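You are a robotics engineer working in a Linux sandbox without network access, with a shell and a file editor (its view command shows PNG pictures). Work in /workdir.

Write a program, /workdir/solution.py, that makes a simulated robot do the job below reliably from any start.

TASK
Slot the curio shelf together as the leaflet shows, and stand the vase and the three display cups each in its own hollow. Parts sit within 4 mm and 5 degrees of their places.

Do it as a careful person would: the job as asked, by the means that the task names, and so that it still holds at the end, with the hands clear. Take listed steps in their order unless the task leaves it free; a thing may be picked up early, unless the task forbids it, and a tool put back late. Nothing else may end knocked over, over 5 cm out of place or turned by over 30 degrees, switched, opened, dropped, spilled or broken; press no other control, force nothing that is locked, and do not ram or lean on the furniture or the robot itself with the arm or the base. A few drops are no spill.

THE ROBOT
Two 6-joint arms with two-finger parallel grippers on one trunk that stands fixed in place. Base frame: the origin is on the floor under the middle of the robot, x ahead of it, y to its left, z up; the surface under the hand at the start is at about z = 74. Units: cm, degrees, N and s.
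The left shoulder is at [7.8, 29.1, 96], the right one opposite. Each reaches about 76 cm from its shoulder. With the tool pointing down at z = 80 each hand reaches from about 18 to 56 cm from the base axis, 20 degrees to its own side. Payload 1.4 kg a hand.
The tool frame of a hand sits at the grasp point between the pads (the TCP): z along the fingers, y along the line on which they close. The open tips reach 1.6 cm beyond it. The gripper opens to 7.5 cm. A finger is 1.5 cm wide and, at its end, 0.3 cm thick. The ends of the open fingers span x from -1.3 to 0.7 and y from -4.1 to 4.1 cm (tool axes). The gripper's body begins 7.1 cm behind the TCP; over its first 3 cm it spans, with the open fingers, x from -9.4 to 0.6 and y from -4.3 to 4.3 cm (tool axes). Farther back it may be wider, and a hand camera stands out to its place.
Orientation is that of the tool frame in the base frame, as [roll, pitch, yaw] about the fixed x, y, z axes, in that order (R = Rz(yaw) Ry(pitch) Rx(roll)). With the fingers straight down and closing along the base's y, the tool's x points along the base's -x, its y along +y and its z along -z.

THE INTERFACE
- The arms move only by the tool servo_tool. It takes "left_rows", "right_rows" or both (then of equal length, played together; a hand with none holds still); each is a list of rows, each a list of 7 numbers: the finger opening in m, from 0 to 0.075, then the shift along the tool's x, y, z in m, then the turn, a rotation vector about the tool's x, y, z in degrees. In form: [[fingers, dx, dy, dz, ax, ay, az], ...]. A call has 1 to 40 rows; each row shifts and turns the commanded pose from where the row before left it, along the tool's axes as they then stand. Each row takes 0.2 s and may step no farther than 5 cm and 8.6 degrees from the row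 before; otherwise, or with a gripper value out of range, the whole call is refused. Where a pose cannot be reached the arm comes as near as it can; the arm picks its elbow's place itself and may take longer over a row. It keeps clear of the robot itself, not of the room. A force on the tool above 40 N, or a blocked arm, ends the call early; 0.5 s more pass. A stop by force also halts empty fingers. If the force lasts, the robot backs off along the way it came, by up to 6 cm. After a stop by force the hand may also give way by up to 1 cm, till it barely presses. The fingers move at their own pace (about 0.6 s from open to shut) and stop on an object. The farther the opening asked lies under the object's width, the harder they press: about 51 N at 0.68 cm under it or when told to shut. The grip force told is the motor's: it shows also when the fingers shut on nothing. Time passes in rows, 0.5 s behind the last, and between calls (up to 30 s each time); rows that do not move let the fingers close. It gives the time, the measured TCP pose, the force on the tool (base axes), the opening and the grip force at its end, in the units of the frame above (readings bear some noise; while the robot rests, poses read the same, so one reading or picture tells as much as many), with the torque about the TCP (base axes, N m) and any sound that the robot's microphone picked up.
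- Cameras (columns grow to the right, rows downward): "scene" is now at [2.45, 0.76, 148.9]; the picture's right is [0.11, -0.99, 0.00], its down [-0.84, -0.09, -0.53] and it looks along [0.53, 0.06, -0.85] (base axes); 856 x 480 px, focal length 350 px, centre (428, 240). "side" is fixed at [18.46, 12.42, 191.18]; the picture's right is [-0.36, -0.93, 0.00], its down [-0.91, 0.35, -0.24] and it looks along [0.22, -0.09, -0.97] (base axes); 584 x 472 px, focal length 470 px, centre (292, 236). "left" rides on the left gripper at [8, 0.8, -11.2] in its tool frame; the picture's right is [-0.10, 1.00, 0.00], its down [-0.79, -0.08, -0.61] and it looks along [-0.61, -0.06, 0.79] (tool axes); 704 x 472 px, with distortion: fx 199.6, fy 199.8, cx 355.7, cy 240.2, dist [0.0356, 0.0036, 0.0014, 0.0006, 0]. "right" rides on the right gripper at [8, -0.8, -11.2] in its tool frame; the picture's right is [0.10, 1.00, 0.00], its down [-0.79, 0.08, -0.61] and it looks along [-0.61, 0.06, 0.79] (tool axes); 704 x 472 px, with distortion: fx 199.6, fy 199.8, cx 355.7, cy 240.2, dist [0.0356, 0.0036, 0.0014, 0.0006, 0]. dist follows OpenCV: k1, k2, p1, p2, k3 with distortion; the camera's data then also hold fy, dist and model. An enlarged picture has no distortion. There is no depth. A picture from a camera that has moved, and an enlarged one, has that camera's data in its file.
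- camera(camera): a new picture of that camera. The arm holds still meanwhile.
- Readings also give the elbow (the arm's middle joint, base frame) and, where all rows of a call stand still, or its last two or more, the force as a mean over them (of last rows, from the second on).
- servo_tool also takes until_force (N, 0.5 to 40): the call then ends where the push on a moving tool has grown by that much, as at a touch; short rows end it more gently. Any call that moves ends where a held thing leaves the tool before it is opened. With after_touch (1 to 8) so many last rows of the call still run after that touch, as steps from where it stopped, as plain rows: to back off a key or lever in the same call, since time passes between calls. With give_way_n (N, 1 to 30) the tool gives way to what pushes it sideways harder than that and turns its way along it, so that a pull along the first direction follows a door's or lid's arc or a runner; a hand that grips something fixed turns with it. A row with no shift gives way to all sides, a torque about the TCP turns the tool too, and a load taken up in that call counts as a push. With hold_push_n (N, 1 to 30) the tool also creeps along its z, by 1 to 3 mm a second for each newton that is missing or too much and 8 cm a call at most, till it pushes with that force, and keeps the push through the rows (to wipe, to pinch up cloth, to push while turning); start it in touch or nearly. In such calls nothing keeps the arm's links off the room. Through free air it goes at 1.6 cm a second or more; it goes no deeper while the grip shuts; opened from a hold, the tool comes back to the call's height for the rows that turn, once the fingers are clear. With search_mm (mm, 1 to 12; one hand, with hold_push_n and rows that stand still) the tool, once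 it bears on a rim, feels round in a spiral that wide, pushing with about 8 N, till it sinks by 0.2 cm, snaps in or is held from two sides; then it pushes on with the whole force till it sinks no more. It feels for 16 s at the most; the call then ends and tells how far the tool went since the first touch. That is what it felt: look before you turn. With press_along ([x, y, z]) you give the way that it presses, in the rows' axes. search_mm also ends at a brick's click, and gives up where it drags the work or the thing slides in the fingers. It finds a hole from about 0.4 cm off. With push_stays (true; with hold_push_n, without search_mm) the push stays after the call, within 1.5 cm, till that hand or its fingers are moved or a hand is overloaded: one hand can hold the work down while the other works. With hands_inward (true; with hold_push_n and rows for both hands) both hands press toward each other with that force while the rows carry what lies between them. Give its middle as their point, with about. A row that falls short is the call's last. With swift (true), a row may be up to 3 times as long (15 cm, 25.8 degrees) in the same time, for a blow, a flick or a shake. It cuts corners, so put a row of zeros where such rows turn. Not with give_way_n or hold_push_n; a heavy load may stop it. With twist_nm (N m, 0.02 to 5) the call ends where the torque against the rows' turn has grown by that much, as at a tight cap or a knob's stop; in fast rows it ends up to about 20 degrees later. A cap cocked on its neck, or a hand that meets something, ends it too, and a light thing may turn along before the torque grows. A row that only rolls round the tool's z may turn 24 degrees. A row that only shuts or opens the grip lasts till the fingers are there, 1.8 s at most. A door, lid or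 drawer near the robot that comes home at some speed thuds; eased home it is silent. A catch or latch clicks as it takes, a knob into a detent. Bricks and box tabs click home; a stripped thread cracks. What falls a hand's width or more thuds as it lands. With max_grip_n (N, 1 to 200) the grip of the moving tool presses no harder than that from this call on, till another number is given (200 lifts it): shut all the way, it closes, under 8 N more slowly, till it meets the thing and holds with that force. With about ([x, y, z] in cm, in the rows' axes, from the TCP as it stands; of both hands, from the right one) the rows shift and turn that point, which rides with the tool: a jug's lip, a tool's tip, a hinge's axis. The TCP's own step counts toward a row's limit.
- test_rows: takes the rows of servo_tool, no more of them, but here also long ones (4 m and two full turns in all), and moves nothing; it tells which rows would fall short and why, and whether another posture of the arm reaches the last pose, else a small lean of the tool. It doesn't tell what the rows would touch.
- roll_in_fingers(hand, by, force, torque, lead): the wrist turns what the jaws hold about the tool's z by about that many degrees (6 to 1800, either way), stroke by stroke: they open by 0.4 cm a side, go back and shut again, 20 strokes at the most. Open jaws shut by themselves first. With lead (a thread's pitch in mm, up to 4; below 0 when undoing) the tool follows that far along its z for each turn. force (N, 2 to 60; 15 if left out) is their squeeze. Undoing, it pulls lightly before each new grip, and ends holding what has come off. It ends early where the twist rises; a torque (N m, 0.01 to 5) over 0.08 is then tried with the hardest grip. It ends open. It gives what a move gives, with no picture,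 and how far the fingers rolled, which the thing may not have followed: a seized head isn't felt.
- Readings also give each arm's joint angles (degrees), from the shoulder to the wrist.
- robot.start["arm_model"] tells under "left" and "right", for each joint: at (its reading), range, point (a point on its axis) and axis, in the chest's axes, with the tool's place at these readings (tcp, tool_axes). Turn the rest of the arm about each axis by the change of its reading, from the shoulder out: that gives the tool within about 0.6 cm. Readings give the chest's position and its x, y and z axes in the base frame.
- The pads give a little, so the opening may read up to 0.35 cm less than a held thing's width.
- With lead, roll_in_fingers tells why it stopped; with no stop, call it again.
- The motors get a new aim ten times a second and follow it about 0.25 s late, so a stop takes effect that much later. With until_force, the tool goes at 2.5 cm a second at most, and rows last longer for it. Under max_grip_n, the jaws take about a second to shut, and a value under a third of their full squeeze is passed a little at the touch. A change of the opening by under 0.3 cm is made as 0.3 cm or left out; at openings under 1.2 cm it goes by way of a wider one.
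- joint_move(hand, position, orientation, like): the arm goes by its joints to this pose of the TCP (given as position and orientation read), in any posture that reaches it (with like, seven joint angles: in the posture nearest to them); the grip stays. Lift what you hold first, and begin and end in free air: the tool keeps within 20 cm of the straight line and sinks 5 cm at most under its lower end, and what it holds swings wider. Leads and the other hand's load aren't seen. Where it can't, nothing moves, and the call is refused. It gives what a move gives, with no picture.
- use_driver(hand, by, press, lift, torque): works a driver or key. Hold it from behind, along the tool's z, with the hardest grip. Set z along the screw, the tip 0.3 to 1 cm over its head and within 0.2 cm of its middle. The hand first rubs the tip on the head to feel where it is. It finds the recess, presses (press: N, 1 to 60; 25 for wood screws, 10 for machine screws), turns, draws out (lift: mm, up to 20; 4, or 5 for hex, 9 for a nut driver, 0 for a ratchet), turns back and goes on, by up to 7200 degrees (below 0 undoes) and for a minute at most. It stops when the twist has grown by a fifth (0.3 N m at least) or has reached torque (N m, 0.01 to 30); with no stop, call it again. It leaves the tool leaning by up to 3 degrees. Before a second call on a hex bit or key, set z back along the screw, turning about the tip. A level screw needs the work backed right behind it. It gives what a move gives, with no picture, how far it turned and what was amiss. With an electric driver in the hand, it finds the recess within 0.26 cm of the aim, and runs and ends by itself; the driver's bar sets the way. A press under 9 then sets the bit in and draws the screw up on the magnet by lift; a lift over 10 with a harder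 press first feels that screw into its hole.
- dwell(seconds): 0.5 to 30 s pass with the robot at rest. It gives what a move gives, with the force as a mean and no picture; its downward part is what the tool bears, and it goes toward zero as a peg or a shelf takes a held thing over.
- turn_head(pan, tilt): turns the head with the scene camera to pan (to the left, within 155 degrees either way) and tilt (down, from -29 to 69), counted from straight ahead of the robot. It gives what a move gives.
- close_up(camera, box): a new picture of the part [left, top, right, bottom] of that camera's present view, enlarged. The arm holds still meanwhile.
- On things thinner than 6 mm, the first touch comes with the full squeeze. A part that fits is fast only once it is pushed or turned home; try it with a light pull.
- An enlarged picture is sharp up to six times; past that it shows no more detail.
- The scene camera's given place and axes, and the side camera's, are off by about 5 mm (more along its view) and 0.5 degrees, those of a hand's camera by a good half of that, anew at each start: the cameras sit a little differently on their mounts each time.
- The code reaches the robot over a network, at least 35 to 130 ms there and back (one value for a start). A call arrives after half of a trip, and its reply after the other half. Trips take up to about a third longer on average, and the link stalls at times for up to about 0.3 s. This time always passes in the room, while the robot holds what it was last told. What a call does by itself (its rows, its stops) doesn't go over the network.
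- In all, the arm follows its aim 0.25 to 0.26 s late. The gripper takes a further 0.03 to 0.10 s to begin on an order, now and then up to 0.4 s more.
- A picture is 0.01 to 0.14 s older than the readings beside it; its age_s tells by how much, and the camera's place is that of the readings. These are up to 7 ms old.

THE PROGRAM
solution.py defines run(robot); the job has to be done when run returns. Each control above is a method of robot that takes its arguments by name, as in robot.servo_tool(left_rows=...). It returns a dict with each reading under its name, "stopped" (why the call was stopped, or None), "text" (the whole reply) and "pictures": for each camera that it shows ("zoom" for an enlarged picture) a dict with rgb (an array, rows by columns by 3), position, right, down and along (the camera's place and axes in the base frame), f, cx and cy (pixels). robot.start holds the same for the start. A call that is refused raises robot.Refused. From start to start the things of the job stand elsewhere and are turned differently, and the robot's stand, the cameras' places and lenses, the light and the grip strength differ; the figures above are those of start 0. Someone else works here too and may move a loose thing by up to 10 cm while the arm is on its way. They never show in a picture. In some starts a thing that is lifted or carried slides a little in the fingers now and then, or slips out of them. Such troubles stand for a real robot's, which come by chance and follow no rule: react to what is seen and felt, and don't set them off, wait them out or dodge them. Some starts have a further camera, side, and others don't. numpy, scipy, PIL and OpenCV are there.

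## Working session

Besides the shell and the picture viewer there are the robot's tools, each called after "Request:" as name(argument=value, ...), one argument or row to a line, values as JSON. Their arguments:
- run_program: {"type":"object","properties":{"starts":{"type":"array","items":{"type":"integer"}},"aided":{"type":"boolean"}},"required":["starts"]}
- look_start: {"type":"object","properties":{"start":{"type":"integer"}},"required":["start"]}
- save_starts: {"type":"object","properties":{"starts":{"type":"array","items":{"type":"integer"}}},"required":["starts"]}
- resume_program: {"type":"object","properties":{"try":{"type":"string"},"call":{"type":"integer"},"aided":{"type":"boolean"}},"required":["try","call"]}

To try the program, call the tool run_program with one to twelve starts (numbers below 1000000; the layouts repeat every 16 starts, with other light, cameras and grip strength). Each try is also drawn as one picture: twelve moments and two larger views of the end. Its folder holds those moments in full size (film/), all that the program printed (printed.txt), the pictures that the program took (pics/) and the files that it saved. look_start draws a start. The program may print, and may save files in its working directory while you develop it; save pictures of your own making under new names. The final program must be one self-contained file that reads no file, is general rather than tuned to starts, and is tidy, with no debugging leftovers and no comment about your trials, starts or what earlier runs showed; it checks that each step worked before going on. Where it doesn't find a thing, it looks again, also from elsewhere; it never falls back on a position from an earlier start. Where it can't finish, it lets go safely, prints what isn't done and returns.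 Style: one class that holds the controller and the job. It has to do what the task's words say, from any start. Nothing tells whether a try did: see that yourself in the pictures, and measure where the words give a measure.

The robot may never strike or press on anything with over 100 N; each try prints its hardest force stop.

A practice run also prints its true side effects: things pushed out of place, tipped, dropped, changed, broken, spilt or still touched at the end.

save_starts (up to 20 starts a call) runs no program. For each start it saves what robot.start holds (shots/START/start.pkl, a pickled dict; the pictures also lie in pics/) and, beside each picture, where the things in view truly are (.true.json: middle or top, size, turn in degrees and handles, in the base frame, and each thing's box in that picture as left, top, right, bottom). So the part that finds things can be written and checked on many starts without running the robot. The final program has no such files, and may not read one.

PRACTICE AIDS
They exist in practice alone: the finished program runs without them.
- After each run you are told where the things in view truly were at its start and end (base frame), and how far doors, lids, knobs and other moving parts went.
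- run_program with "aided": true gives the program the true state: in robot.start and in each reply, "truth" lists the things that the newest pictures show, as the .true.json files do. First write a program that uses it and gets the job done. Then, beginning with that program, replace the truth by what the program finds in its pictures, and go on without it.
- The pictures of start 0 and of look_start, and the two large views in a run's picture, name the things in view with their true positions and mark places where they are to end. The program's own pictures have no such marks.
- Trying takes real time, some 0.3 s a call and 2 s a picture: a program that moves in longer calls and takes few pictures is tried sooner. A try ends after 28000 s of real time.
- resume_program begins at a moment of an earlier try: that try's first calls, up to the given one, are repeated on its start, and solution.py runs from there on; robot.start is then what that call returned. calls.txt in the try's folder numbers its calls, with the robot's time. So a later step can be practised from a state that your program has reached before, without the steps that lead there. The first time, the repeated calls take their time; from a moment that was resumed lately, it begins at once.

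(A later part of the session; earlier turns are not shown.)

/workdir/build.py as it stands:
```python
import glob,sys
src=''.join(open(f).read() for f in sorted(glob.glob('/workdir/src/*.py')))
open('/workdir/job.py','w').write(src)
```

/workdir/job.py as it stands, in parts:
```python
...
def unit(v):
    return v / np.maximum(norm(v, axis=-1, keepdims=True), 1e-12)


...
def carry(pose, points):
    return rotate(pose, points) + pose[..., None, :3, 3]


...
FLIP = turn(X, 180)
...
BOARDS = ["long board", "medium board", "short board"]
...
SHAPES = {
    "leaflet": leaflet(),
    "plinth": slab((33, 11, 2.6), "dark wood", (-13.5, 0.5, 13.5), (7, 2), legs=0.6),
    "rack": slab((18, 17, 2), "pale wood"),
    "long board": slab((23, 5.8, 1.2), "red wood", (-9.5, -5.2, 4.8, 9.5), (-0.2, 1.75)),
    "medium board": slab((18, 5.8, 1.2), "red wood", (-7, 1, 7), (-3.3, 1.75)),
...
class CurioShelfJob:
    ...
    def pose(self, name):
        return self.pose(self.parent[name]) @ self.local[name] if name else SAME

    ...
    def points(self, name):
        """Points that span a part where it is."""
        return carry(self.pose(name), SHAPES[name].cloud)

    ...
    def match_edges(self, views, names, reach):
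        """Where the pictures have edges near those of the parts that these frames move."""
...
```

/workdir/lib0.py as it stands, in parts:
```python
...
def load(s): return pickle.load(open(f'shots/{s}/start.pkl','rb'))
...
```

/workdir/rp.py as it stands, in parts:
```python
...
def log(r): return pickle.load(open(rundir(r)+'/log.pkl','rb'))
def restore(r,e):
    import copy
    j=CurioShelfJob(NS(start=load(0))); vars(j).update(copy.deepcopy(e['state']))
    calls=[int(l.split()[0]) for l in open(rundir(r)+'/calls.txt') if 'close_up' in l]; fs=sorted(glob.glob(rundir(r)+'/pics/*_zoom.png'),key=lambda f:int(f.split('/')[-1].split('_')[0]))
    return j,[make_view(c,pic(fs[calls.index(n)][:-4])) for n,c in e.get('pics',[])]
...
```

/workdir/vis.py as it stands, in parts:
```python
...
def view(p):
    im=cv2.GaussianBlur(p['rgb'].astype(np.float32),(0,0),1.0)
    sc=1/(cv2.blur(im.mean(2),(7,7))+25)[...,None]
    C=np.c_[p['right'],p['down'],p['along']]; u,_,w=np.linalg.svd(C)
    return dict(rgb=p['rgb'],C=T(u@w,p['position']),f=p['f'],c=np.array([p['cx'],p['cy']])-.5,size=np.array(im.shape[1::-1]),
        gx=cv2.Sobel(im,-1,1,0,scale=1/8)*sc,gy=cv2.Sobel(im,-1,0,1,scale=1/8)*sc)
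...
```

```bash
cd /workdir; sed -n 200,255p src/e_world.py; cat src/h_job.py
```

```text
                    hits[part] = hits.get(part, 0) + np.array([shares[met].sum(), shares.sum()])
                    weights = weights / (1 + (misses / scale) ** 2) ** 2 / (2 * scale) ** 2
                    miss = np.take_along_axis(misses, weights.argmax(1)[:, None], 1)[:, 0]
                    slope = rotate(camera, view.f / seen[:, 2:] * np.c_[
                        normals, -dot(normals, seen[:, :2]) / seen[:, 2]])
                    columns, rows = [], []
                    for name in filter(lambda n: self.moves(n, part, view), names):
                        back = inv(self.pivot(name))
                        push = self.moves(name, part, view) * rotate(back, slope)
                        rows += [push, np.cross(carry(back, world), push)]
                        columns += range(slots[name].start, slots[name].stop)
                    rows = np.hstack(rows)
                    weighted = rows.T * shares * weights.max(1)
                    normal[np.ix_(columns, columns)] += weighted @ rows
                    pull[columns] += weighted @ miss
                for name, step in zip(names, np.linalg.solve(normal, pull).reshape(-1, 6)):
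                    self.local[name] = nudged(self.local[name], step)
        covariance = inv(normal)
        return SimpleNamespace(hits=hits, covariance={
            name: covariance[slot, slot] for name, slot in slots.items()})

    @staticmethod
    def agreement(result, names=None):
        """The share of the expected edge points that a fit has met."""
        met, expected = sum((h for n, h in result.hits.items() if names is None or n in names),
                            np.zeros(2))
        return met / (expected + 10)

    def best_fit(self, views, priors, name, starts):
        """Fits from each of these local poses of one frame and keeps the outcome that meets
        the most of what the frame moves."""
        before, outcomes = dict(self.local), []
        judged = self.subjects(views[0], [name])
        for start in starts:
            self.local = {**before, name: start}
            result = self.fit(views, priors)
            outcomes.append((self.agreement(result, judged), self.local, result))
        _, self.local, result = max(outcomes, key=lambda outcome: outcome[0])
        return result

    def guesses(self, view, name, covariance, count=2):
        """Local poses of a frame, within the covariance, at which the view's edges fit well.
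        A held part is turned about the grip, all else about its own origin."""
        edges = self.visible_edges(view, self.subjects(view, [name]))
        if not edges:
            return []
        centre = SAME if self.parent[name] in SIDES else shift(*self.local[name][:3, 3])
        pivot = self.pose(self.parent[name]) @ centre
        relative = {p: inv(pivot) @ self.pose(p) for p in edges}
        points = np.vstack([carry(relative[p], e[0]) for p, e in edges.items()])
        directions = np.vstack([rotate(relative[p], e[1]) for p, e in edges.items()])
        some = self.rng.permutation(len(points))[:200]
        motions = edge_search(view, inv(self.pose(view.camera)) @ pivot,
                              points[some], directions[some], covariance, self.rng)[:count]
        motions = inv(motions) if name in self.chain(view.camera) else motions
        return list(centre @ motions @ inv(centre) @ self.local[name])

    # ------------------------------------------------------------------ looking

    def look_around(self):
        """Parks the arms, the one that came last first, and surveys the table from the head."""
        for side in list(self.at_work):
            self.park(side)
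        if "scene" not in self.local:
            self.note(self.robot.turn_head(pan=0, tilt=57))
            picture = self.robot.camera(camera="scene")["pictures"]["scene"]
            self.lenses["scene"] = make_view("scene", picture)
            self.put("scene", picture_pose(picture))
        self.survey(self.panorama())

    def look_again(self):
        """Surveys the table in the midst of a step, which can go on only if nothing has gone."""
        known, built = set(self.local), dict(self.built)
        self.look_around()
        if known - set(self.local) or built != self.built:
            raise RuntimeError("things aren't where they were")

    def look_from_hands(self, names):
        """Seeks those of these parts that the head doesn't see with the hands' cameras."""
        for side, joints in product(SIDES, VANTAGES):
            if set(names) - set(self.local) and not self.family(side):
                self.park(OTHER[side])
                self.travel(side, joints)
                view, doubt = self.picture(side, WORK_AREA, 1), self.hand_doubt(side)[0]
                self.best_fit([view], {side: doubt}, side,
                              [self.local[side]] + self.guesses(view, side, 2 * doubt))
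                self.find_missing(view, self.table_tints(view))

    def pinched(self, name):
        """Whether a hand holds the part by its two flat faces, which lays them on the pads."""
        return self.parent[name] in SIDES and self.arms[self.parent[name]].grip.width == THICKNESS

    def prior(self, name):
        """How far a part may be from where the model has it, if nothing has happened to it."""
        if self.pinched(name):
            return levered(PINCHED, self.local[name][:3, 3]) + SLIPPERY * (name in BOARDS)
        if self.parent[name] in SIDES or name in self.strays:
            return HELD
        return SEATED if self.parent[name] else STILL if name == "plinth" else LYING

    def look(self, side, name, around=None):
        """Fits the hand, a part and all else in sight to a new picture from that hand; with
        further points to show around the part, also to those of the head and a watching hand."""
        points = self.points(name) if around is None else np.vstack([self.points(name), around])
        points = (points + 3 * np.vstack([np.eye(3), -np.eye(3)])[:, None]).reshape(-1, 3)
        views = [self.picture(side, points, 2)]
        if around is not None:
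            views.append(self.picture("scene", points, 5))
            if OTHER[side] in self.at_work and not self.family(OTHER[side]):
                views.append(self.picture(OTHER[side], points, 5))
        return self.observe(views, side, name)

    def observe(self, views, side, name):
        """Fits the model to these views, and learns from it where the hands truly are."""
        hands = {s: self.hand_doubt(s)[0] for s in SIDES
                 if s in [self.parent[name]] + [self.parent[view.camera] for view in views]}
        for step, part in self.built.items():
            self.local[part] = seat(step)
        priors = {**hands, **{n: self.prior(n) for n in self.parts() if n != "leaflet"},
                  "scene": HEAD_PLAY}
        result = self.best_fit(views, priors, side,
                               [self.local[side]] + self.guesses(views[0], side, 2 * hands[side]))
        if self.pinched(name):
            result = self.refit(views, priors, name, result, SWUNG, 0.03)
        racked = self.parent[name] == "rack" and name not in self.strays
        result = self.pursue(views, priors, "rack" if racked else name, result)
        clear = self.agreement(result, [name]) > FOUND
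        if clear and self.pinched(name) and self.parent[name] == side:
            self.centre_camera(side, name)
        for s in hands:
            self.learn_hand(s, result.covariance[s])
        if clear and name in BOARDS and self.reorient(views, name):
            raise RuntimeError(f"the {name} is the other way round")
        return result

    def pursue(self, views, priors, name, result):
        """Seeks a part ever farther off, as long as the pictures agree poorly with it."""
        held = self.parent[name] in SIDES
        wider = SLID if held else UNSEATED if self.parent[name] or name in self.strays else NUDGED
        searches = [(wider, 0.85 if held else 0.65), (5 * wider, 0.55)]
        if held and name in VESSELS:
            searches.insert(0, (DANGLING, 0.7))
        if name in BOARDS:
            searches.append((wider + stretched(4 * self.local[name][:3, 0]), 0.66))
        if name in self.strays:
            sight = unit(carry(inv(self.pivot(name)), self.pose("scene")[:3, 3])[0])
            searches.append((wider + stretched(1.5 * sight), 0.66))
        priors = {**priors, name: priors[name] + wider / 9}
        for doubt, enough in searches:
            if self.agreement(result, [name]) < enough:
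                result = self.refit(views, priors, name, result, doubt, 0.1)
        return result

    def face_normal(self, name):
        """The normal of a flat part's faces, in its parent's frame."""
        return self.local[name][:3, 0 if name in UPRIGHTS else 2]

    def centre_camera(self, side, name):
        """Places a hand's camera on its mount so that it sees a pinched part midway."""
        normal = self.face_normal(name)
        aside = shift(y=-normal @ self.local[name][:3, 3] / normal[1])
        for rider in (name, f"{side} camera"):
            self.local[rider] = aside @ self.local[rider]
        self.local[side] = self.local[side] @ inv(aside)

    # ------------------------------------------------------------------ handling

    def grip_miss(self, side, name):
        """Looks how the hand stands off its grip on a part, in the axes of that grip."""
        result = self.look(side, name, NO_POINTS if self.parent[name] in SIDES else None)
        base, least = self.parent[name], FOUND if name in BOARDS else FOUND - 0.1
        if (self.belied(result, name) or self.belied(result, base)
                or self.agreement(result, self.family(base or name)) < least):
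            raise RuntimeError(f"the {name} isn't where it was")
        return offset(SAME, inv(self.pose(name) @ self.arms[side].grip.pose) @ self.pose(side))

    def approach(self, side, name, grip):
        """Brings a hand into a grip on a part, where it lies or where the other hand holds it."""
        arm = self.arms[side]
        arm.grip, arm.opening = grip, grip.opening
        standoff = 3 if name in BOARDS and self.parent[name] not in SIDES else 4.5
        above = self.headroom(side, name, grip)
        for attempt in range(6):
            hand = self.pose(name) @ grip.pose
            self.move(side, shift(z=above) @ hand @ shift(z=-standoff), hand[:3, 2])
            miss = self.grip_miss(side, name)
            aligned = norm(miss[:2]) < 0.2 + 0.04 * attempt and norm(miss[3:]) < 1.2 * DEGREE
            if aligned and not above:
                break
            above = 0
        for _ in range(2):
            self.glide(side, -miss[2] * self.pose(side)[:3, 2])
            miss = self.grip_miss(side, name)
            if miss[2] > -0.3:
                break
        if miss[2] < -0.75:
            raise RuntimeError(f"the {side} hand doesn't get to the {name}")

    def take(self, side, name, grip):
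        """Shuts a hand on a part, which then lies midway between the pads."""
        self.approach(side, name, grip)
        self.set_fingers(side, 0, max_grip_n=20 if name in VESSELS else 200)
        if not self.holds(side):
            raise RuntimeError(f"the {side} hand has no hold of the {name}")
        self.strays.pop(name, None)
        self.lead = FIRST_LEAD
        self.attach(name, side)
        if self.pinched(name):
            normal = self.face_normal(name)
            flush = twist([0, 0, 0, *np.cross(normal, Y * np.sign(normal[1]))])
            self.local[name] = flush @ self.local[name]
        self.local[name] = shift(y=-(self.local[name] @ grip.pose)[1, 3]) @ self.local[name]

    def let_go(self, side):
        """Opens the hand and draws it back along its fingers."""
        self.set_fingers(side, self.arms[side].grip.opening)
        self.glide(side, -5 * self.pose(side)[:3, 2], speed=0.9)

    def check_hold(self, side, name):
        """Looks how a part sits in the fingers."""
        if not self.holds(side) or self.belied(self.look(side, name), name):
            raise RuntimeError(f"the {name} isn't in the {side} hand as it should be")

    def pick(self, side, name, grip):
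        """Takes a part up from where it lies, till it hangs free."""
        self.park(OTHER[side])
        self.take(side, name, grip)
        ground = self.points(name)[:, 2].min()
        for _ in range(3):
            self.glide(side, 4 * Z)
            self.check_hold(side, name)
            if self.points(name)[:, 2].min() > ground + 1.2:
                break

    def draw_out(self, side, name, hook):
        """Drags a board by its hollow toward the middle of the table."""
        way = 5 * unit(np.r_[HANDY - self.pose(name)[:2, 3], 0])
        self.park(OTHER[side])
        self.approach(side, name, hook)
        self.glide(side, -0.6 * Z)
        self.glide(side, way - 0.4 * Z)
        self.let_go(side)
        self.local[name] = shift(*way) @ self.local[name]

    def hand_over(self, name, plan):
        """Passes a part to the other hand, in the grip that the plan has for it."""
        giver, taker = plan.side, OTHER[plan.side]
        hand = plan.meeting @ inv(self.local[name])
        self.move(giver, hand, hand[:3, 2])
        self.check_hold(giver, name)
        self.take(taker, name, plan.next_grip)
        self.let_go(giver)
        self.park(giver)
        self.check_hold(taker, name)

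    def target(self, step):
        """Where a step's part has to go, given how the parts under it stand."""
        kind, x, z, below = STEPS[step]
        shifts = [np.zeros(3)] * (not below)
        for k in below:
            contact = np.array([STEPS[k][1] if kind in BOARDS else x, 0, z + 0.7])
            shifts.append(carry(self.local[self.built[k]] @ inv(seat(k)), contact)[0] - contact)
        return self.pose("plinth") @ shift(*np.mean(shifts, 0)) @ seat(step)

    def miss(self, side, name, target, under):
        """Looks where a part's feet are against their places, and how the part leans. One that
        only goes on the table needn't be seen as long as it is felt."""
        shown = [self.points(n) for n in under if n != "plinth"]
        result = self.look(side, name, np.vstack([carry(target(), SHAPES[name].cloud), *shown]))
        gone = self.belied(result, name) and (under or not self.holds(side))
        if gone or under and self.belied(result, *self.family(under[0])):
            raise RuntimeError(f"the {name} or its place isn't where it should be")
        gaps = carry(self.pose(name), feet(name)) - carry(target(), feet(name))
        return SimpleNamespace(gaps=gaps, leaning=lean(inv(target()) @ self.pose(name)),
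                               aside=norm(gaps[:, :2], axis=1).max(), above=gaps[:, 2].max())

    def press(self, side, name, gaps, force, entered):
        """Leads a part down, working it to and fro and bearing on it, most on its higher foot.
        One that hasn't entered is also led toward its place. For an upright the shoulder and
        elbow keep out of the sway, as their friction would hop it out of its slot."""
        points, time = carry(self.pose(name), feet(name)), np.linspace(0, 1, 31)
        middle, half = points.mean(0), (points[0] - points[1]) / 2
        length = max(norm(half), 3)
        home = -np.r_[gaps.mean(0), np.cross(half, gaps[0] - gaps[1]) / 2 / length ** 2]
        home *= [0, 0, 1, 0, 0, 0] if entered else [1, 1, 1, 0, 0, 1]
        sway = np.zeros((len(time), 6))
        sway[:, [0, 1, 5]] = np.c_[np.cos(6 * np.pi * time), np.sin(6 * np.pi * time),
                                   np.sin(4 * np.pi * time) / 2 / length]
        sway *= 0.3 * np.sqrt(np.abs(np.sin(np.pi * time)))[:, None]
        turns = self.joint_turns(side, middle, np.outer(np.minimum(2 * time, 1), home))
        turns += self.joint_turns(side, middle, sway, CALM_ELBOW if name in BOARDS else STILL_ELBOW)
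        share = np.clip(3 * (gaps[0, 2] - gaps[1, 2]), -1, 1) * min(1, 30 / force / length)
        self.bear_down(side, turns, middle + share * half, force)

    def watch(self, side, name):
        """Points the free hand's camera at the part that the other hand holds."""
        hand = self.watching_pose(side, name)
        if hand is not None:
            self.move(side, hand, hand[:3, 2])
            self.look(side, name)

    def line_up(self, side, name, target, under, entry):
        """Brings a held part to rest just over where it enters; gives its height, if it does."""
        for attempt in range(6):
            hover = shift(*self.lead, entry + (0.6 if attempt else 2.5)) @ target()
            self.move(side, hover @ self.present_grip(name).pose, -Z)
            miss = self.miss(side, name, target, under)
            aside = norm(miss.gaps[:, :2] - self.lead, axis=1).max()
            straight = name in VESSELS or miss.leaning < 1 + 0.2 * attempt
            if attempt and straight and aside < 0.1 + 0.03 * attempt:
                break
            if under and not attempt:
                self.watch(OTHER[side], name)
        return miss.gaps[:, 2].mean() if aside < (0.4 if under else 1.5) else None

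    def lower(self, side, name, target, under):
        """Lowers a held part onto its target; tells whether it went down."""
        entry = 0 if not under else HOLLOW_DEPTH if name in VESSELS else TENON
        height = self.line_up(side, name, target, under, entry)
        if height is None:
            self.glide(side, 3 * Z)
            return False
        self.sink(side, carry(self.pose(name), feet(name)).mean(0), height - entry + 0.55)
        miss = landing = self.miss(side, name, target, under)
        if not under:
            return miss.above < 0.8
        for force in () if name in VESSELS else (3, 6, 10):
            entered = miss.above < entry - 0.25
            if miss.above < 0.3 or miss.aside > (0.9 if entered else 0.6 - 0.06 * force):
                break
            self.press(side, name, miss.gaps, force, entered)
            miss = self.miss(side, name, target, under)
        if miss.above < 0.6 and miss.aside < (0.27 if name in VESSELS else 0.9):
            return True
        self.lead = np.clip(self.lead - 0.7 * landing.gaps.mean(0)[:2] + self.rng.normal(0, 0.1, 2),
                            -0.6, 0.6)
        self.lift_off(side, name, target)
        return False

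    def lift_off(self, side, name, target):
        """Sets a part straight about its higher foot, so that nothing wedges, and lifts it."""
        pivot = max(carry(self.pose(name), feet(name)), key=lambda point: point[2])
        straight = offset(self.pose(name), target()) * [0, 0, 0, 1, 1, 0]
        lifted = straight + [0, 0, 3, 0, 0, 0]
        turns = self.joint_turns(side, pivot, np.array([np.zeros(6), straight, lifted]))
        self.play(side, paced(SIDES[side], self.arms[side].aim + turns, 0.4), trust=1)

    def place(self, name, base, target, below=()):
        """Tries to put a held part at the pose that `target` gives; tells whether it sits there."""
        side, under = self.parent[name], [base, *below] if base else []
        ends = target() @ symmetries(name)
        costs = self.placing_costs(side, name, ends, [self.present_grip(name)], base)
        self.local[name] = self.local[name] @ inv(symmetries(name)[costs.argmin()])
        if not self.lower(side, name, target, under):
            self.park(OTHER[side])
            self.misses += 1
            if self.misses > 2:
                self.arms[side].snags.append(self.pose(side))
            return False
        self.misses = 0
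        self.put(name, inv(self.pose(base)) @ target(), base)
        self.let_go(side)
        miss = self.miss(side, name, target, under)
        sits = miss.aside <= 0.35 and np.abs(miss.gaps[:, 2]).max() <= 0.3 and miss.leaning <= 4.5
        if base and not sits:
            self.strays[name] = self.pose(name)
            raise RuntimeError(f"the {name} doesn't sit right")
        return True

    def move_aside(self, name, shunned=()):
        """Brings a part from an awkward spot to one near the robot. If no grip gets at it, it is
        drawn out, or the part that blocks it is moved instead, or an arm stretches for it."""
        if self.parent[name] not in SIDES:
            if way := self.easiest(name, GRIPS[name]):
                self.pick(way[0], name, way[1])
            elif way := name in HOOKS and self.easiest(name, HOOKS[name]):
                self.draw_out(way[0], name, way[1])
                return self.look_again()
            elif other := self.blocker(name):
                return self.move_aside(other, [name])
            elif way := self.easiest(name, GRIPS[name], stretch=1.2):
                self.pick(way[0], name, way[1])
            else:
                raise RuntimeError(f"the {name} is out of reach")
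        for _ in range(3):
            base, spot = self.free_spot(name, shunned)
            if self.place(name, base, lambda: self.pose(base) @ spot):
                return self.look_again()
        raise RuntimeError(f"the {name} can't be put down")

    def waiting(self, names):
        """Those of these parts that are found and not yet built in."""
        return [name for name in names if name in self.local and name not in self.built.values()]

    def do_step(self, step):
        """Brings the part of one of the leaflet's steps to its place. Another part that is in a
        hand, or that this one would block, is first put aside."""
        self.look_from_hands(["plinth", *parts_for(step)])
        if step in self.built:
            return
        names = self.waiting(parts_for(step))
        if not names or "plinth" not in self.local:
            raise RuntimeError(f"the {'plinth' if names else STEPS[step][0]} is nowhere to be seen")
        held = [n for n in self.waiting(GRIPS) if self.parent[n] in SIDES]
        coming = placed(self.target(step), SHAPES[names[0]].solids)
        for name in held or self.waiting(GRIPS):
            if name not in names and (held or self.gets_blocked(name, coming)):
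                self.move_aside(name)
        target, below = partial(self.target, step), [self.built[k] for k in STEPS[step][3]]
        name = min(names, key=lambda n: (n not in held, n not in self.strays,
                                         self.plan(n, target()).cost))
        for move in range(10):
            plan = self.plan(name, target())
            if np.isinf(plan.cost) or (move == 0 and plan.cost > DETOUR_COST):
                self.move_aside(name)
            elif self.parent[name] not in SIDES:
                self.pick(plan.side, name, plan.grip)
            elif plan.next_grip:
                self.hand_over(name, plan)
            elif self.place(name, "plinth", target, below):
                self.built[step] = name
                for arm in self.arms.values():
                    arm.snags.clear()
                return
        raise RuntimeError(f"the {name} doesn't get into its place")

    def back_off(self):
        """Draws both hands away from the work, with what they still hold."""
        for side in sorted(SIDES, key=self.family):
            arm = self.arms[side]
            if side in self.at_work:
                arm.snags.append(self.pose(side))
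            if self.family(side) and self.holds(side):
                self.glide(side, 3 * Z)
                continue
            for name in self.family(side):
                self.lose(name)
            if arm.grip and side in self.at_work:
                self.let_go(side)

    def work(self):
        """Does the steps in their order, till a last look shows them all done."""
        tries, troubled = np.zeros(len(STEPS)), False
        for _ in range(5 * len(STEPS)):
            try:
                if troubled:
                    self.back_off()
                self.look_around()
                steps = [step for step in self.ready_steps() if tries[step] < MOST_TRIES]
                if not steps:
                    return
                tries[steps[0]] += 1
                self.do_step(steps[0])
                tries, troubled = np.minimum(tries, MOST_TRIES - 1), False
            except (RuntimeError, self.robot.Refused) as trouble:
                print(f"Setback: {trouble}.")
                troubled = True

    def clear_hand(self, side):
        """Sets down what a hand still holds, away from all else, and parks the arm."""
        for name in self.family(side):
            with suppress(RuntimeError, self.robot.Refused):
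                self.move_aside(name, self.loose())
        with suppress(RuntimeError, self.robot.Refused):
            self.park(side)

    def run(self):
        self.work()
        for side in sorted(SIDES, key=self.family):
            self.clear_hand(side)
        if self.open_steps():
            print("Not in place:", ", ".join(STEPS[step][0] for step in self.open_steps()))


def run(robot):
    CurioShelfJob(robot).run()
```

```bash
cd /workdir; cat src/f_arms.py; cat rp.py; cat t50.py
```

```text
    # ------------------------------------------------------------------ the arms

    def new_arm(self, side):
        """An arm's state: its readings, the readings aimed at, the angles commanded for that and
        the way in which each joint last turned; its grip; the poses at which it had setbacks;
        and what the pictures have told of its biases."""
        joints = np.delete(self.reading[f"{side}_joint angles"], 2)
        return SimpleNamespace(sign=SIDES[side], joints=joints, aim=joints, command=joints,
                               way=np.zeros(6), run_up=np.zeros(6), opening=WIDE_OPEN, grip=None,
                               snags=[], bias=np.zeros(len(BIAS_DOUBT)), doubt=BIAS_DOUBT.copy())

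    @staticmethod
    def joint_errors(side, joints, bias):
        """By how much the joints truly stand off these readings."""
        frames = arm_frames(SIDES[side], joints)
        centre = carry(frames[..., -1, :, :], HAND_CENTRE[None])[..., 0, :]
        levers = jacobian(SIDES[side], frames, centre)[..., 2] / DEGREE
        return bias[..., :6] + bias[..., 6:12] * levers

    def hand_model(self, side, joints, bias):
        """Where the hand truly is at these readings."""
        angles = joints + self.joint_errors(side, joints, bias)
        tool = arm_frames(SIDES[side], angles)[..., -1, :, :]
        trim = np.broadcast_to(bias[..., 15:], tool.shape[:-2] + (6,))
        return nudged(shift(*bias[..., 12:15].T) @ self.chest @ tool, trim)

    def update_hand(self, side):
        self.put(side, self.hand_model(side, self.arms[side].joints, self.arms[side].bias))

    def hand_doubt(self, side):
        """The covariance of the hand's pose, and how that pose hangs on the arm's biases."""
        arm, step = self.arms[side], 1e-4
        varied = self.hand_model(side, arm.joints, arm.bias + step * np.eye(len(arm.bias)))
        slopes = offset(self.hand_model(side, arm.joints, arm.bias), varied).T / step
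        return slopes @ arm.doubt @ slopes.T, slopes

    def learn_hand(self, side, covariance):
        """Takes the hand's pose, as just fitted to pictures, into the arm's biases."""
        arm, (expected, slopes) = self.arms[side], self.hand_doubt(side)
        gain = arm.doubt @ slopes.T @ inv(expected)
        arm.bias += gain @ offset(self.hand_model(side, arm.joints, arm.bias), self.pose(side))
        arm.bias[15:] += offset(self.hand_model(side, arm.joints, arm.bias), self.pose(side))
        arm.doubt -= gain @ (expected - covariance) @ gain.T
        arm.doubt[15:, 15:] += HAND_PLAY / 6

    def stand(self, side):
        """The frame from which the arm truly works."""
        return shift(*self.arms[side].bias[12:15]) @ self.chest

    def links(self, side):
        """The frames behind the arm's joints, as they stand."""
        arm = self.arms[side]
        return self.stand(side) @ arm_frames(arm.sign, arm.joints + arm.bias[:6])

    def true_joints(self, side, hands):
        """The true joint angles for these poses of the hand, and the reach left over."""
        bias = self.arms[side].bias
        return arm_joints(SIDES[side], inv(self.stand(side)) @ nudged(hands, -bias[15:]),
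                          LEAST_BEND + max(bias[2], 0))

    def joints_for(self, side, hands):
        """The readings at which the hand is truly at these poses, or as near as it gets."""
        joints = wanted = self.true_joints(side, hands)[0]
        for _ in range(2):
            joints = wanted - self.joint_errors(side, joints, self.arms[side].bias)
        return np.clip(joints, LOWEST + 2, HIGHEST - 2)

    def note(self, reply):
        """Takes the readings of a reply into the model."""
        self.reading = reply
        for side, arm in self.arms.items():
            arm.joints = np.delete(reply[f"{side}_joint angles"], 2)
            self.update_hand(side)

    def send(self, side, aims, rest, friction=1, **options):
        """Leads an arm through these readings, commanding ahead of them by the joints' friction.
        Tells why it stopped short, if it did."""
        arm = self.arms[side]
        commands = [arm.command]
        if side not in self.at_work:
            self.at_work.insert(0, side)
        for aim in aims:
            way = friction * np.clip(arm.way + (aim - arm.aim) / 0.1, -1, 1)
            command = commands[-1] + aim - arm.aim + FRICTION * (way - arm.way)
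            command = np.clip(command, *COMMAND_RANGE)
            step = offset(*arm_frames(arm.sign, np.array([commands[-1], command]))[:, -1])
            parts = 1 + int(max(norm(step[:3]) / 4.5, norm(step[3:]) / (8 * DEGREE)))
            commands += list(np.linspace(commands[-1], command, parts + 1)[1:])
            arm.aim, arm.way, arm.command = aim, way, command
        tools = arm_frames(arm.sign, np.array(commands + commands[-1:] * rest))[:, -1]
        steps = untwist(inv(tools[:-1]) @ tools[1:]).round(9)
        rows = np.c_[np.full(len(steps), arm.opening), steps] / np.repeat([100, DEGREE], [4, 3])
        for end in range((len(rows) - 1) % 40 + 1, len(rows) + 1, 40):
            self.note(self.robot.servo_tool(**{f"{side}_rows": rows[max(end - 40, 0):end].tolist()},
                                            **options))
            if self.reading["stopped"] or "out of reach" in self.reading["text"]:
                arm.aim, arm.command, arm.way = arm.joints, arm.joints, np.zeros(6)
                return self.reading["stopped"] or "out of reach"
        return None

    def play(self, side, aims, rest=3, trust=0.0, **options):
        """Moves an arm through these readings; if it meets something, it goes back a little.

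        This share of what the readings lag at the end is allowed for from then on."""
        arm = self.arms[side]
        trail = np.vstack([arm.aim, *aims])
        reason = self.send(side, aims, rest, **options)
        if not reason:
            arm.aim = arm.aim + trust * (arm.joints - arm.aim)
            return
        trail = trail[norm(trail - arm.joints, axis=1).argmin()::-1]
        if len(trail) > 1 and (self.holds(side) or not self.family(side)):
            places = arm_frames(arm.sign, trail)[:, -1, :3, 3]
            near = np.cumsum(norm(np.diff(places, axis=0), axis=1)) < 5
            self.send(side, paced(arm.sign, [arm.aim, *trail[1:2 + near.sum()]], 1), 2)
        raise RuntimeError(f"the {side} arm stopped: {reason}")

    def set_fingers(self, side, opening, **options):
        """Opens or shuts the fingers, a second time if a stop comes in between."""
        self.arms[side].opening = opening
        if self.send(side, [], 2, **options):
            self.play(side, [], 2, **options)

    def holds(self, side):
        return abs(self.reading[f"{side}_width"] - self.arms[side].grip.width) < 0.7

    def follow(self, side, motions):
        """The readings that move the hand from where it is aimed, the first motion being none."""
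        arm = self.arms[side]
        line = self.joints_for(side, motions @ self.hand_model(side, arm.aim, arm.bias))
        return line + arm.aim - line[0]

    def glide(self, side, way, speed=0.7, trust=1.0):
        """Shifts the hand in a straight line."""
        line = self.follow(side, shift(*np.outer(way, np.linspace(0, 1, 5))))
        self.play(side, paced(SIDES[side], line, speed), trust=trust)

    def slopes(self, side, point):
        """The twist of a point that the hand carries for one degree of each joint."""
        return jacobian(SIDES[side], self.links(side), point)

    def sink(self, side, point, depth):
        """Lowers a point without turning any joint back, which friction would make inexact."""
        arm, leeway = self.arms[side], np.r_[0.03, 0.03, 0.1, np.radians([0.5, 0.5, 0.25])]
        slopes = self.slopes(side, point) / leeway
        turns, _ = nnls(slopes.T * arm.way, np.r_[-depth * Z, 0, 0, 0] / leeway)
        self.play(side, paced(arm.sign, [arm.aim, arm.aim + turns * arm.way], 0.4))

    def joint_turns(self, side, point, twists, reluctance=CALM_ELBOW):
        """The joints' turns for small twists about a point; reluctant joints do less of them."""
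        leeway = np.r_[0.1, 0.1, 0.06, np.radians([1, 1, 0.5])]
        slopes = self.slopes(side, point) / leeway
        return twists / leeway @ slopes.T @ inv(slopes @ slopes.T + np.diag(reluctance))

    def bear_down(self, side, turns, point, force):
        """Plays small turns of the joints while a force down on a point grows, then relaxes."""
        arm, time = self.arms[side], np.linspace(0, 1, len(turns))[:, None]
        give = -self.slopes(side, point)[:, 2] / DEGREE / STIFFNESS
        give *= min(force, 8 / np.abs(give).max())
        lag = np.minimum(4 * time, 1) * (arm.joints - arm.aim)
        self.play(side, arm.aim + turns + lag + time * give)
        self.play(side, paced(arm.sign, [arm.aim, arm.joints], 2), trust=1, friction=0)

    def run_up(self, side, goal, before):
        """Readings near `before` from which every joint has some way to turn to the goal.

        They are chosen so that the fingertips and the load swing least. A joint keeps its side
        if it can, so that a second approach takes out what friction left of the first."""
        arm = self.arms[side]
        sides = np.array(list(product((1, -1), repeat=6)))
        options = goal + sides * np.maximum(np.abs(before - goal), RUN_UP)
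        points = np.vstack([FINGERTIP * Z, self.cargo(side)])
        places = carry(arm_frames(arm.sign, np.vstack([before, options]))[:, -1], points)
        swing = norm((places[1:] - places[0]) * [1, 1, 0.6], axis=-1).max(1)
        best = np.argmin(swing + 0.3 * (sides != arm.run_up).any(1)
                         + 2 * np.clip(sides * (goal - before) / RUN_UP, 0, 1).sum(1))
        arm.run_up = sides[best]
        return options[best]

    def move(self, side, hand, way):
        """Brings the hand to rest at a pose, heading this way."""
        arm = self.arms[side]
        far = np.abs(self.joints_for(side, hand) - arm.aim).max() > 12
        if far:
            arm.run_up = np.zeros(6)
            arm.bias[15:] = arm.doubt[15:] = arm.doubt[:, 15:] = 0
            arm.doubt[15:, 15:] = HAND_PLAY
        goal, before = self.joints_for(side, shift(*np.outer(way, [0, -2.5])) @ hand)
        before = self.run_up(side, goal, before)
        corners = self.path(side, before) if far else [arm.aim, before]
        run_in = before + (1 - np.linspace(1, 0, 9)[:, None] ** 2) * (goal - before)
        self.play(side, np.vstack([paced(arm.sign, corners, 2.8), run_in]),
                  trust=1 if far else 0.75)

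    def travel(self, side, joints):
        self.play(side, paced(SIDES[side], self.path(side, joints), 3), trust=1)

    def park(self, side):
        """Lifts an arm out of the way and out of the head's view."""
        if side in self.at_work:
            self.travel(side, PARKED)
            self.at_work.remove(side)
"""replay: python rp.py RUN [call numbers] -> overlays in v/a.png (before=red, after=green)"""
import sys,glob,pickle,cv2,numpy as np
import os
if not os.environ.get("NOBUILD"): exec(open("/workdir/build.py").read())
from job import *; from lib0 import load,pic; from mont import mont; from types import SimpleNamespace as NS
np.set_printoptions(precision=2,suppress=True,linewidth=200)
def rundir(r): return glob.glob('/workdir/runs/%s*'%r)[0]
def log(r): return pickle.load(open(rundir(r)+'/log.pkl','rb'))
def restore(r,e):
    import copy
    j=CurioShelfJob(NS(start=load(0))); vars(j).update(copy.deepcopy(e['state']))
    calls=[int(l.split()[0]) for l in open(rundir(r)+'/calls.txt') if 'close_up' in l]; fs=sorted(glob.glob(rundir(r)+'/pics/*_zoom.png'),key=lambda f:int(f.split('/')[-1].split('_')[0]))
    return j,[make_view(c,pic(fs[calls.index(n)][:-4])) for n,c in e.get('pics',[])]
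def overlay(j,view,z=1,g=.7,im=None,col=(0,255,0)):
    if im is None:
        im=np.ascontiguousarray((255*(view.rgb/255.)**g).astype(np.uint8)[:,:,::-1])
        if z!=1: im=cv2.resize(im,None,fx=z,fy=z,interpolation=cv2.INTER_CUBIC)
    for n,(P,D) in j.visible_edges(view,j.parts()).items():
        for u in j.spots(view,carry(j.pose(n),P)):
            u=(u+.5)*z-.5; cv2.circle(im,(int(u[0]*16),int(u[1]*16)),12,col,-1,cv2.LINE_AA,4)
    return im
if __name__=='__main__':
    r=sys.argv[1]; ims=[]
    for e in log(r):
        if 'pics' in e and str(e['n']) in sys.argv[2:]:
            j,views=restore(r,e); j.local=e['after']
            for v in views:
                im=overlay(j,v); im=im if v.camera=='scene' else np.ascontiguousarray(im[::-1,::-1]); cv2.putText(im,str(e['n']),(5,20),0,.7,(0,255,255),2); ims.append(im)
    mont(ims,'/workdir/v/a.png',cols=2,g=1)
from rp import *
from t47 import view_of
class J(CurioShelfJob):
    def agreement(s,result,names=None):
        a=CurioShelfJob.agreement(result,names)
        if sys._getframe(1).f_code.co_name=='keep':
            n=sys._getframe(2).f_locals['name']; print('   keep',n,sys._getframe(1).f_locals['step'],'%.2f'%a,(inv(s.pose('plinth'))@s.pose(n))[:3,3],'up %.2f'%s.pose(n)[2,2],result.hits.get(n))
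        return a
ims=[]
for a in sys.argv[1:]:
    r,n=a.split(':'); e=[e for e in log(r) if 'survey' in e and e['n']==int(n)][0]; j,_=restore(r,e); j.__class__=J; v=view_of(e); print(r,n,list(j.strays),j.built); j.survey(v); print('  ->',list(j.strays),j.built,[n for n in SHAPES if n not in j.local])
    im=overlay(j,v); c=j.spots(v,j.pose('plinth')[:3,3][None]+[0,0,6])[0].astype(int); ims.append(im[max(c[1]-170,0):c[1]+170,max(c[0]-300,0):c[0]+300])
mont(ims,'/workdir/v/a.png',cols=2,g=1)
```

```bash
cd /workdir; cat > t55.py <<'E'
from rp import *
# for every board look: per view, ring share and the share of the other edges
def stats(s,view,name):
    pose,(x,radius)=s.local[name],SHAPES[name].hollow
    rise=unit(carry(inv(s.pose(name)),s.pose(view.camera)[:3,3]))[0,2]
    s.local[name]=pose if rise>0 else pose@FLIP
    R=[];O=[]
    for _,part,points,*_,weights in s.match_edges([view],[name],2):
        if part==name:
            ring=np.isclose(norm(points[:,:2]-[x,0],axis=1),radius); m=weights.max(1)>.15
            R=m[ring];O=m[~ring]
    s.local[name]=pose
    return rise,len(R),np.mean(R) if len(R) else 0,len(O),np.mean(O) if len(O) else 0
out=[]
for r in sorted(glob.glob('runs/%s_*'%sys.argv[1])):
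    r=r.split('/')[1]
    for e in log(r):
        if 'pics' in e and 'after' in e and e['args'][1] in BOARDS:
            j,views=restore(r,e); j.local=e['after']; name=e['args'][1]
            if name not in j.local: continue
            out.append((r,e['n'],name,[(v.camera,)+stats(j,v,name) for v in views]))
pickle.dump(out,open('/tmp/ring_%s.pkl'%sys.argv[1],'wb'))
E
sed -n 1,200p devjob.py; (OMP_NUM_THREADS=1 timeout 500 python t55.py 038 & OMP_NUM_THREADS=1 NOBUILD=1 timeout 500 python t55.py 035; wait)
```

```text
"""dev harness: logs, truth comparison, state snapshots (replay with rp.py)"""
import pickle,time,traceback,copy
from job import *
import job,cfg
Trouble=RuntimeError
np.set_printoptions(precision=2,suppress=True,linewidth=200)
TRUE={'plinth':'shelf plinth','long board':'long shelf board','medium board':'medium shelf board','short board':'short shelf board','vase':'bud vase','tall upright':'tall upright'}
class Proxy:
    def __init__(s,r): s._r=r; s.start=r.start; s.Refused=r.Refused; s.n=0; s.truth=[]; s.pics=[]; s.real=0; s.seen={}; s.busy=(); s.open_from=None
    def __getattr__(s,k):
        def f(**a):
            if k=='servo_tool' and s.open_from:
                for key in a:
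                    if key.endswith('_rows'):
                        for row in a[key][s.open_from[0]:]: row[0]=s.open_from[1]/100
            s.n+=1; t=time.time(); r=getattr(s._r,k)(**a); s.real+=time.time()-t
            if r.get('truth'):
                s.truth=r['truth']
                for t in s.truth:
                    c=np.array(t['centre']); old=s.seen.setdefault(t['name'],[])
                    if old and min(norm(c-o) for o in old)>.6 and t['name'] not in s.busy: print('   ** call',s.n,t['name'],'at',c,t.get('yaw'),'nearest known',min(old,key=lambda o:norm(c-o))) if s.n>12 else 0
                    if not old or min(norm(c-o) for o in old)>.6: old.append(c)
            if k=='close_up': s.pics.append(s.n)
            if r.get('stopped') or 'out of reach' in r['text'] or 'sound' in r['text'] or 'heard' in r['text'] or 'leant' in r['text']: print('   !! call',s.n,[l for l in r['text'].split('\n') if not l.startswith(('left_','right_','chest','head','time','stops so','left joints','right joints'))],r.get('left_joint angles'),r.get('right_joint angles'))
            return r
        return f
class Dev(CurioShelfJob):
    def state(s): return copy.deepcopy({k:({a:b for a,b in v.items() if a not in('pictures','truth')} if k=='reading' else v) for k,v in vars(s).items() if k not in('robot','lenses','log','t0')})
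    def say(s,*a): print('[%d %.0fs]'%(s.robot.n,s.reading['time']),*a,flush=True)
    def tname(s,n): return TRUE.get(n,'display cup' if 'cup' in n else n[:13])
    def survey(s,view):
        s.log.append(dict(n=s.robot.n,state=s.state(),survey=(cv2.imencode('.jpg',view.rgb,[1,97])[1],view.f,view.centre+.5),truth=s.robot.truth)); t=time.time(); super().survey(view); s.log[-1]['after']=dict(s.local); e={}
        for n in s.parts():
            T=s.true(n)
            if T is not None and n in BOARDS+UPRIGHTS+VESSELS+['plinth']: e[n]=s.pose(n)[:3,3]-T[:3,3]
        m=np.median(list(e.values()),0) if e else 0
        s.say('SURVEY %.0fs'%(time.time()-t),'missing',[n for n in SHAPES if n not in s.local],'built',len(s.built),'strays',{n:(s.pose(n)[:3,3].round(1).tolist(),round(float(s.pose(n)[2,2]),2),[(t['centre'],t.get('tilt')) for t in s.robot.truth if t['name']==s.tname(n) and norm(t['centre']-s.pose(n)[:3,3])<6]) for n in s.strays if n in s.local},'off',{n:(v-m).round(1).tolist() for n,v in e.items() if norm(v-m)>.8})
        pickle.dump(s.log,open('log.pkl','wb'))
    def true(s,n):
        k=s.tname(n); c=[t for t in s.robot.truth if t['name']==k]
        if not c: return None
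        t=min(c,key=lambda t:norm(t['centre']-s.pose(n)[:3,3])); return shift(*t['centre'])@turn(Z,t.get('yaw',0))
    def observe(s,views,side,name,*a,**k):
        s.log.append(dict(n=s.robot.n,state=s.state(),pics=list(zip(s.robot.pics[-len(views):],[v.camera for v in views])),args=(side,name,*a),kw=k,truth=s.robot.truth))
        h=s.pose(side); l=s.local[name]; t=time.time(); r=super().observe(views,side,name,*a,**k); d=offset(h,s.pose(side)); e=offset(l,s.local[name]); s.log[-1]['after']=dict(s.local)
        out='  look %s %s ag %.2f/%.2f hand %s %.1f° part %s %.1f°'%(side[0],name,s.agreement(r,[name]),s.agreement(r),d[:3],norm(d[3:])/DEGREE,e[:3],norm(e[3:])/DEGREE)
        T,P=s.true(name),s.true('plinth')
        if T is not None and len(views)>1:
            if P is not None: s.P=P[:3,3]
            if hasattr(s,'P'): out+=' err %s'%rotate(inv(s.pose('plinth')),(s.pose(name)[:3,3]-s.pose('plinth')[:3,3])-(T[:3,3]-s.P))
            if P is not None and name not in VESSELS: out+=' yaw %.1f'%((heading(inv(s.pose('plinth'))@s.pose(name))-heading(inv(P)@T)+90)%180-90)
        s.say(out); return r
    def miss(s,side,name,target,below):
        m=super().miss(side,name,target,below); print('        miss %.2f above %s lean %.1f  at %s'%(m.aside,m.gaps[:,2],m.leaning,m.gaps.mean(0)[:2])); return m
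    def watch(s,side,name): s.say('  watch',side); super().watch(side,name)
    def draw_out(s,side,name,hook): s.say('DRAW',side,name); super().draw_out(side,name,hook)
    def press(s,side,name,gaps,force,entered): s.say('  press',force,'in' if entered else 'RIM'); super().press(side,name,gaps,force,entered)
    def take(s,side,name,grip):
        s.robot.busy=(); s.say('TAKE',side,name,'w',grip.width,'at',grip.pose[:3,3],'q',s.joints_for(side,s.pose(name)@grip.pose).round()); 
        if s.parent[name] in SIDES: s.robot.busy=(s.tname(name),)
        super().take(side,name,grip); s.robot.busy=(s.tname(name),); s.say('  width',s.reading[side+'_width'],s.reading[side+'_gripper_force'])
    def send(s,side,aims,rest,*a,**k):
        held=s.family(side); P=getattr(cfg,'SLIP',{})
        if held and s.arms[side].opening==0 and len(aims)>14 and not a and not k and held[0] not in s.dropped and s.luck.random()<sum(p for kind,p in P.items() if kind in held[0]):
            name=held[0]; s.dropped.add(name); r=int(s.luck.integers(2,8)); w=min(s.arms[side].grip.width+1.5,7.5); s.robot.open_from=(r,w)
            super().send(side,aims[:r+4],2); s.robot.open_from=None; s.arms[side].opening=w; s.robot.busy=(); s.say('TOSS',name,s.pose(name)[:3,3],'row',r); raise Trouble('test drop')
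        return super().send(side,aims,rest,*a,**k)
    def pick(s,side,name,grip):
        if name in s.dropped or not any(k in name for k in cfg.KINDS.split(',')) or s.luck.random()>=cfg.DROP: return super().pick(side,name,grip)
        if getattr(cfg,'TOSS',0): return s.toss(side,name,grip)
        s.dropped.add(name); s.park(OTHER[side]); s.take(side,name,grip); h=s.luck.uniform(*cfg.HEIGHT); s.glide(side,h*Z); s.say('DROP',name,'%.1f'%h)
        s.set_fingers(side,min(grip.width+.8,7.5)); s.glide(side,1.5*Z); s.robot.busy=(); raise Trouble('test drop')
    def toss(s,side,name,grip):
        s.dropped.add(name); super().pick(side,name,grip); N=6000; g=s.present_grip(name); g=regripped(g,inv(s.local[name]))
        R=Rotation.random(N,random_state=int(s.luck.integers(1e6))).as_rotvec(); lo,hi=cfg.HEIGHT if name in BOARDS else cfg.CUP_HEIGHT
        P=twist(np.c_[s.luck.uniform((32,-12,0),(44,36,0),(N,3)),R]); P=shift(z=TABLE+s.luck.uniform(lo,hi)-carry(P,SHAPES[name].cloud)[...,2].min(1))@P
        H=P@g.pose; ok=(H[:,2,2]<.35)&(np.abs(H[:,2,1])<.6); P=P[ok]
        c=s.awkwardness(side,P,[g],s.obstacles(side,[name]),[(0,0,0),(0,5,0)])[:,0]+cfg.TOSS*6*P[:,2,2]+s.luck.uniform(0,2,len(P))
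        gap=clearance(carry(P,SHAPES[name].cloud)*[1,1,0]+Z*(TABLE+1),s.solids([name]),6).min(1); c+=2*(6-gap) if name in VESSELS else (6-gap)/2
        H=P[c.argmin()]@g.pose; s.move(side,H,H[:3,2]); s.say('TOSS',name,s.pose(name)[:3,3],'up %.2f'%s.pose(name)[2,2])
        s.set_fingers(side,7.5 if grip.width>2 else grip.opening); s.robot.busy=(); raise Trouble('test drop')
    def reorient(s,views,name):
        b=s.local[name]; r=super().reorient(views,name)
        if r: s.say('TURNED OVER',name,[v.camera for v in views],np.diag(inv(b)@s.local[name])[:3].round(),'up %.2f'%s.pose(name)[2,2])
        return r
    def holds(s,side): return super().holds(side) and s.arms[side].opening==0
    def ready_steps(s): return [k for k in super().ready_steps() if k<cfg.STEPS_MAX]
    def hand_over(s,name,plan): s.say('HANDOVER',name,plan.meeting[:3,3],'cost %.1f'%plan.cost); super().hand_over(name,plan)
    def place(s,name,base,*a): s.say('PLACE',s.parent[name],name,'on',base); r=super().place(name,base,*a); s.say('  placed' if r else '  NOT IN','real %.0fs robot %.0fs'%(time.time()-s.t0,s.robot.real)); return r
    def do_step(s,step,*a):
        s.log.append(dict(n=s.robot.n,state=s.state(),step=step)); return super().do_step(step,*a)
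def run(robot):
    j=Dev(Proxy(robot)); j.log=[]; j.dropped=set(); j.luck=np.random.default_rng(int(abs(robot.start["left_position"][0])*1e4)+int(robot.start["pictures"]["scene"]["rgb"].sum())); j.t0=time.time()
    try: j.run()
    except Exception: traceback.print_exc(limit=-4,file=__import__('sys').stdout)
    j.say('END real %.0fs'%(time.time()-j.t0)); pickle.dump(j.log,open('log.pkl','wb'))
```

```bash
cd /workdir; cat > t56.py <<'E'
import pickle,numpy as np
for k in ('038','035'):
    out=pickle.load(open('/tmp/ring_%s.pkl'%k,'rb')); print(k,len(out))
    A=np.array([v[1:] for o in out for v in o[3] if abs(v[1])>.35 and v[2]>=15])
    up=A[A[:,0]>0]; dn=A[A[:,0]<0]
    print(' up ring hist',np.histogram(up[:,2],np.linspace(0,1,11))[0],' other',np.histogram(up[:,4],np.linspace(0,1,11))[0])
    print(' dn ring hist',np.histogram(dn[:,2],np.linspace(0,1,11))[0],' other',np.histogram(dn[:,4],np.linspace(0,1,11))[0])
    for o in out:
        if any(abs(v[1])>.35 and v[2]>=15 and (v[3]<.5 if v[1]>0 else v[3]>.4) for v in o[3]): print('  ',o[0][:13],o[1],o[2][:4],['%s r%.2f ring %d %.2f other %d %.2f'%v for v in o[3]])
E
python t56.py; grep -h "TURNED" runs/03[5678]*/log.txt | head -40
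```

```text
038 594
 up ring hist [  0   0   0   1   0  13  41  59  86 349]  other [  0   0   0   0   0   0   1   6  73 469]
 dn ring hist [0 0 0 0 1 5 0 0 0 0]  other [0 0 0 0 0 0 0 0 0 6]
   038_start173 130 medi ['left camera r0.36 ring 21 0.38 other 112 0.65']
   038_start174 410 long ['left camera r-0.39 ring 27 0.59 other 289 0.91', 'scene r-0.93 ring 20 0.50 other 309 0.94']
   038_start174 413 long ['left camera r-0.39 ring 28 0.57 other 287 0.94', 'scene r-0.93 ring 21 0.48 other 308 0.95']
   038_start174 416 long ['left camera r-0.38 ring 26 0.58 other 287 0.94', 'scene r-0.93 ring 21 0.57 other 303 0.95']
035 330
 up ring hist [  1   0   0   4   3   9  21  16  45 173]  other [  0   0   1   0   0   0   0   5  35 231]
 dn ring hist [11  2  1  0  0  0  0  0  0  0]  other [ 0  0  0  0  0  0  0  1  2 11]
   035_start133 132 medi ['left camera r0.99 ring 44 0.00 other 259 0.26']
   035_start136 487 long ['right camera r0.05 ring 0 0.00 other 131 0.76', 'scene r0.60 ring 36 0.47 other 356 0.83']
   035_start136 495 long ['right camera r0.04 ring 0 0.00 other 105 0.91', 'scene r0.72 ring 26 0.38 other 376 0.78']
   035_start136 501 long ['right camera r0.04 ring 0 0.00 other 100 0.91', 'scene r0.74 ring 28 0.39 other 390 0.78', 'left camera r0.32 ring 27 0.63 other 304 0.89']
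   035_start136 505 long ['right camera r0.04 ring 0 0.00 other 107 0.83', 'scene r0.75 ring 30 0.43 other 405 0.82', 'left camera r0.35 ring 28 0.46 other 333 0.89']
   035_start136 510 long ['right camera r0.04 ring 0 0.00 other 97 0.87', 'scene r0.76 ring 31 0.32 other 409 0.80', 'left camera r0.39 ring 28 0.54 other 370 0.82']
   035_start136 515 long ['right camera r-0.03 ring 0 0.00 other 129 0.91', 'scene r0.74 ring 45 0.38 other 460 0.85', 'left camera r0.38 ring 34 0.53 other 420 0.85']
[141 299s] TURNED OVER medium board scene up -1.00
[362 765s] TURNED OVER long board scene up -1.00
[380 799s] TURNED OVER long board scene up 0.00
[387 811s] TURNED OVER long board scene up 0.00
[596 1228s] TURNED OVER short board scene up 0.97
[1189 2400s] TURNED OVER medium board ['scene'] [ 1. -1. -1.] up 1.00
[364 742s] TURNED OVER long board ['right camera'] [-1. -1.  1.] up -1.00
[407 864s] TURNED OVER long board ['scene'] [-1. -1.  1.] up -0.99
[215 475s] TURNED OVER medium board ['left camera', 'scene'] [ 1. -1. -1.] up -0.80
[308 821s] TURNED OVER medium board ['scene'] [-1. -1.  1.] up -0.90
[167 348s] TURNED OVER medium board ['scene'] [-1. -1.  1.] up -0.99
[439 941s] TURNED OVER long board ['scene'] [ 1. -1. -1.] up -1.00
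[376 831s] TURNED OVER long board ['scene'] [ 1. -1. -1.] up -1.00
[168 362s] TURNED OVER medium board ['scene'] [ 1. -1. -1.] up -1.00
[385 838s] TURNED OVER long board ['scene'] [ 1. -1. -1.] up -0.96
[428 920s] TURNED OVER long board ['scene'] [ 1. -1. -1.] up -0.96
[398 825s] TURNED OVER long board ['left camera', 'scene', 'right camera'] [ 1. -1. -1.] up -1.00
[420 881s] TURNED OVER long board ['left camera', 'scene'] [ 1. -1. -1.] up 1.00
[443 930s] TURNED OVER long board ['left camera', 'scene'] [ 1. -1. -1.] up -1.00
[451 949s] TURNED OVER long board ['left camera'] [ 1. -1. -1.] up 0.62
```

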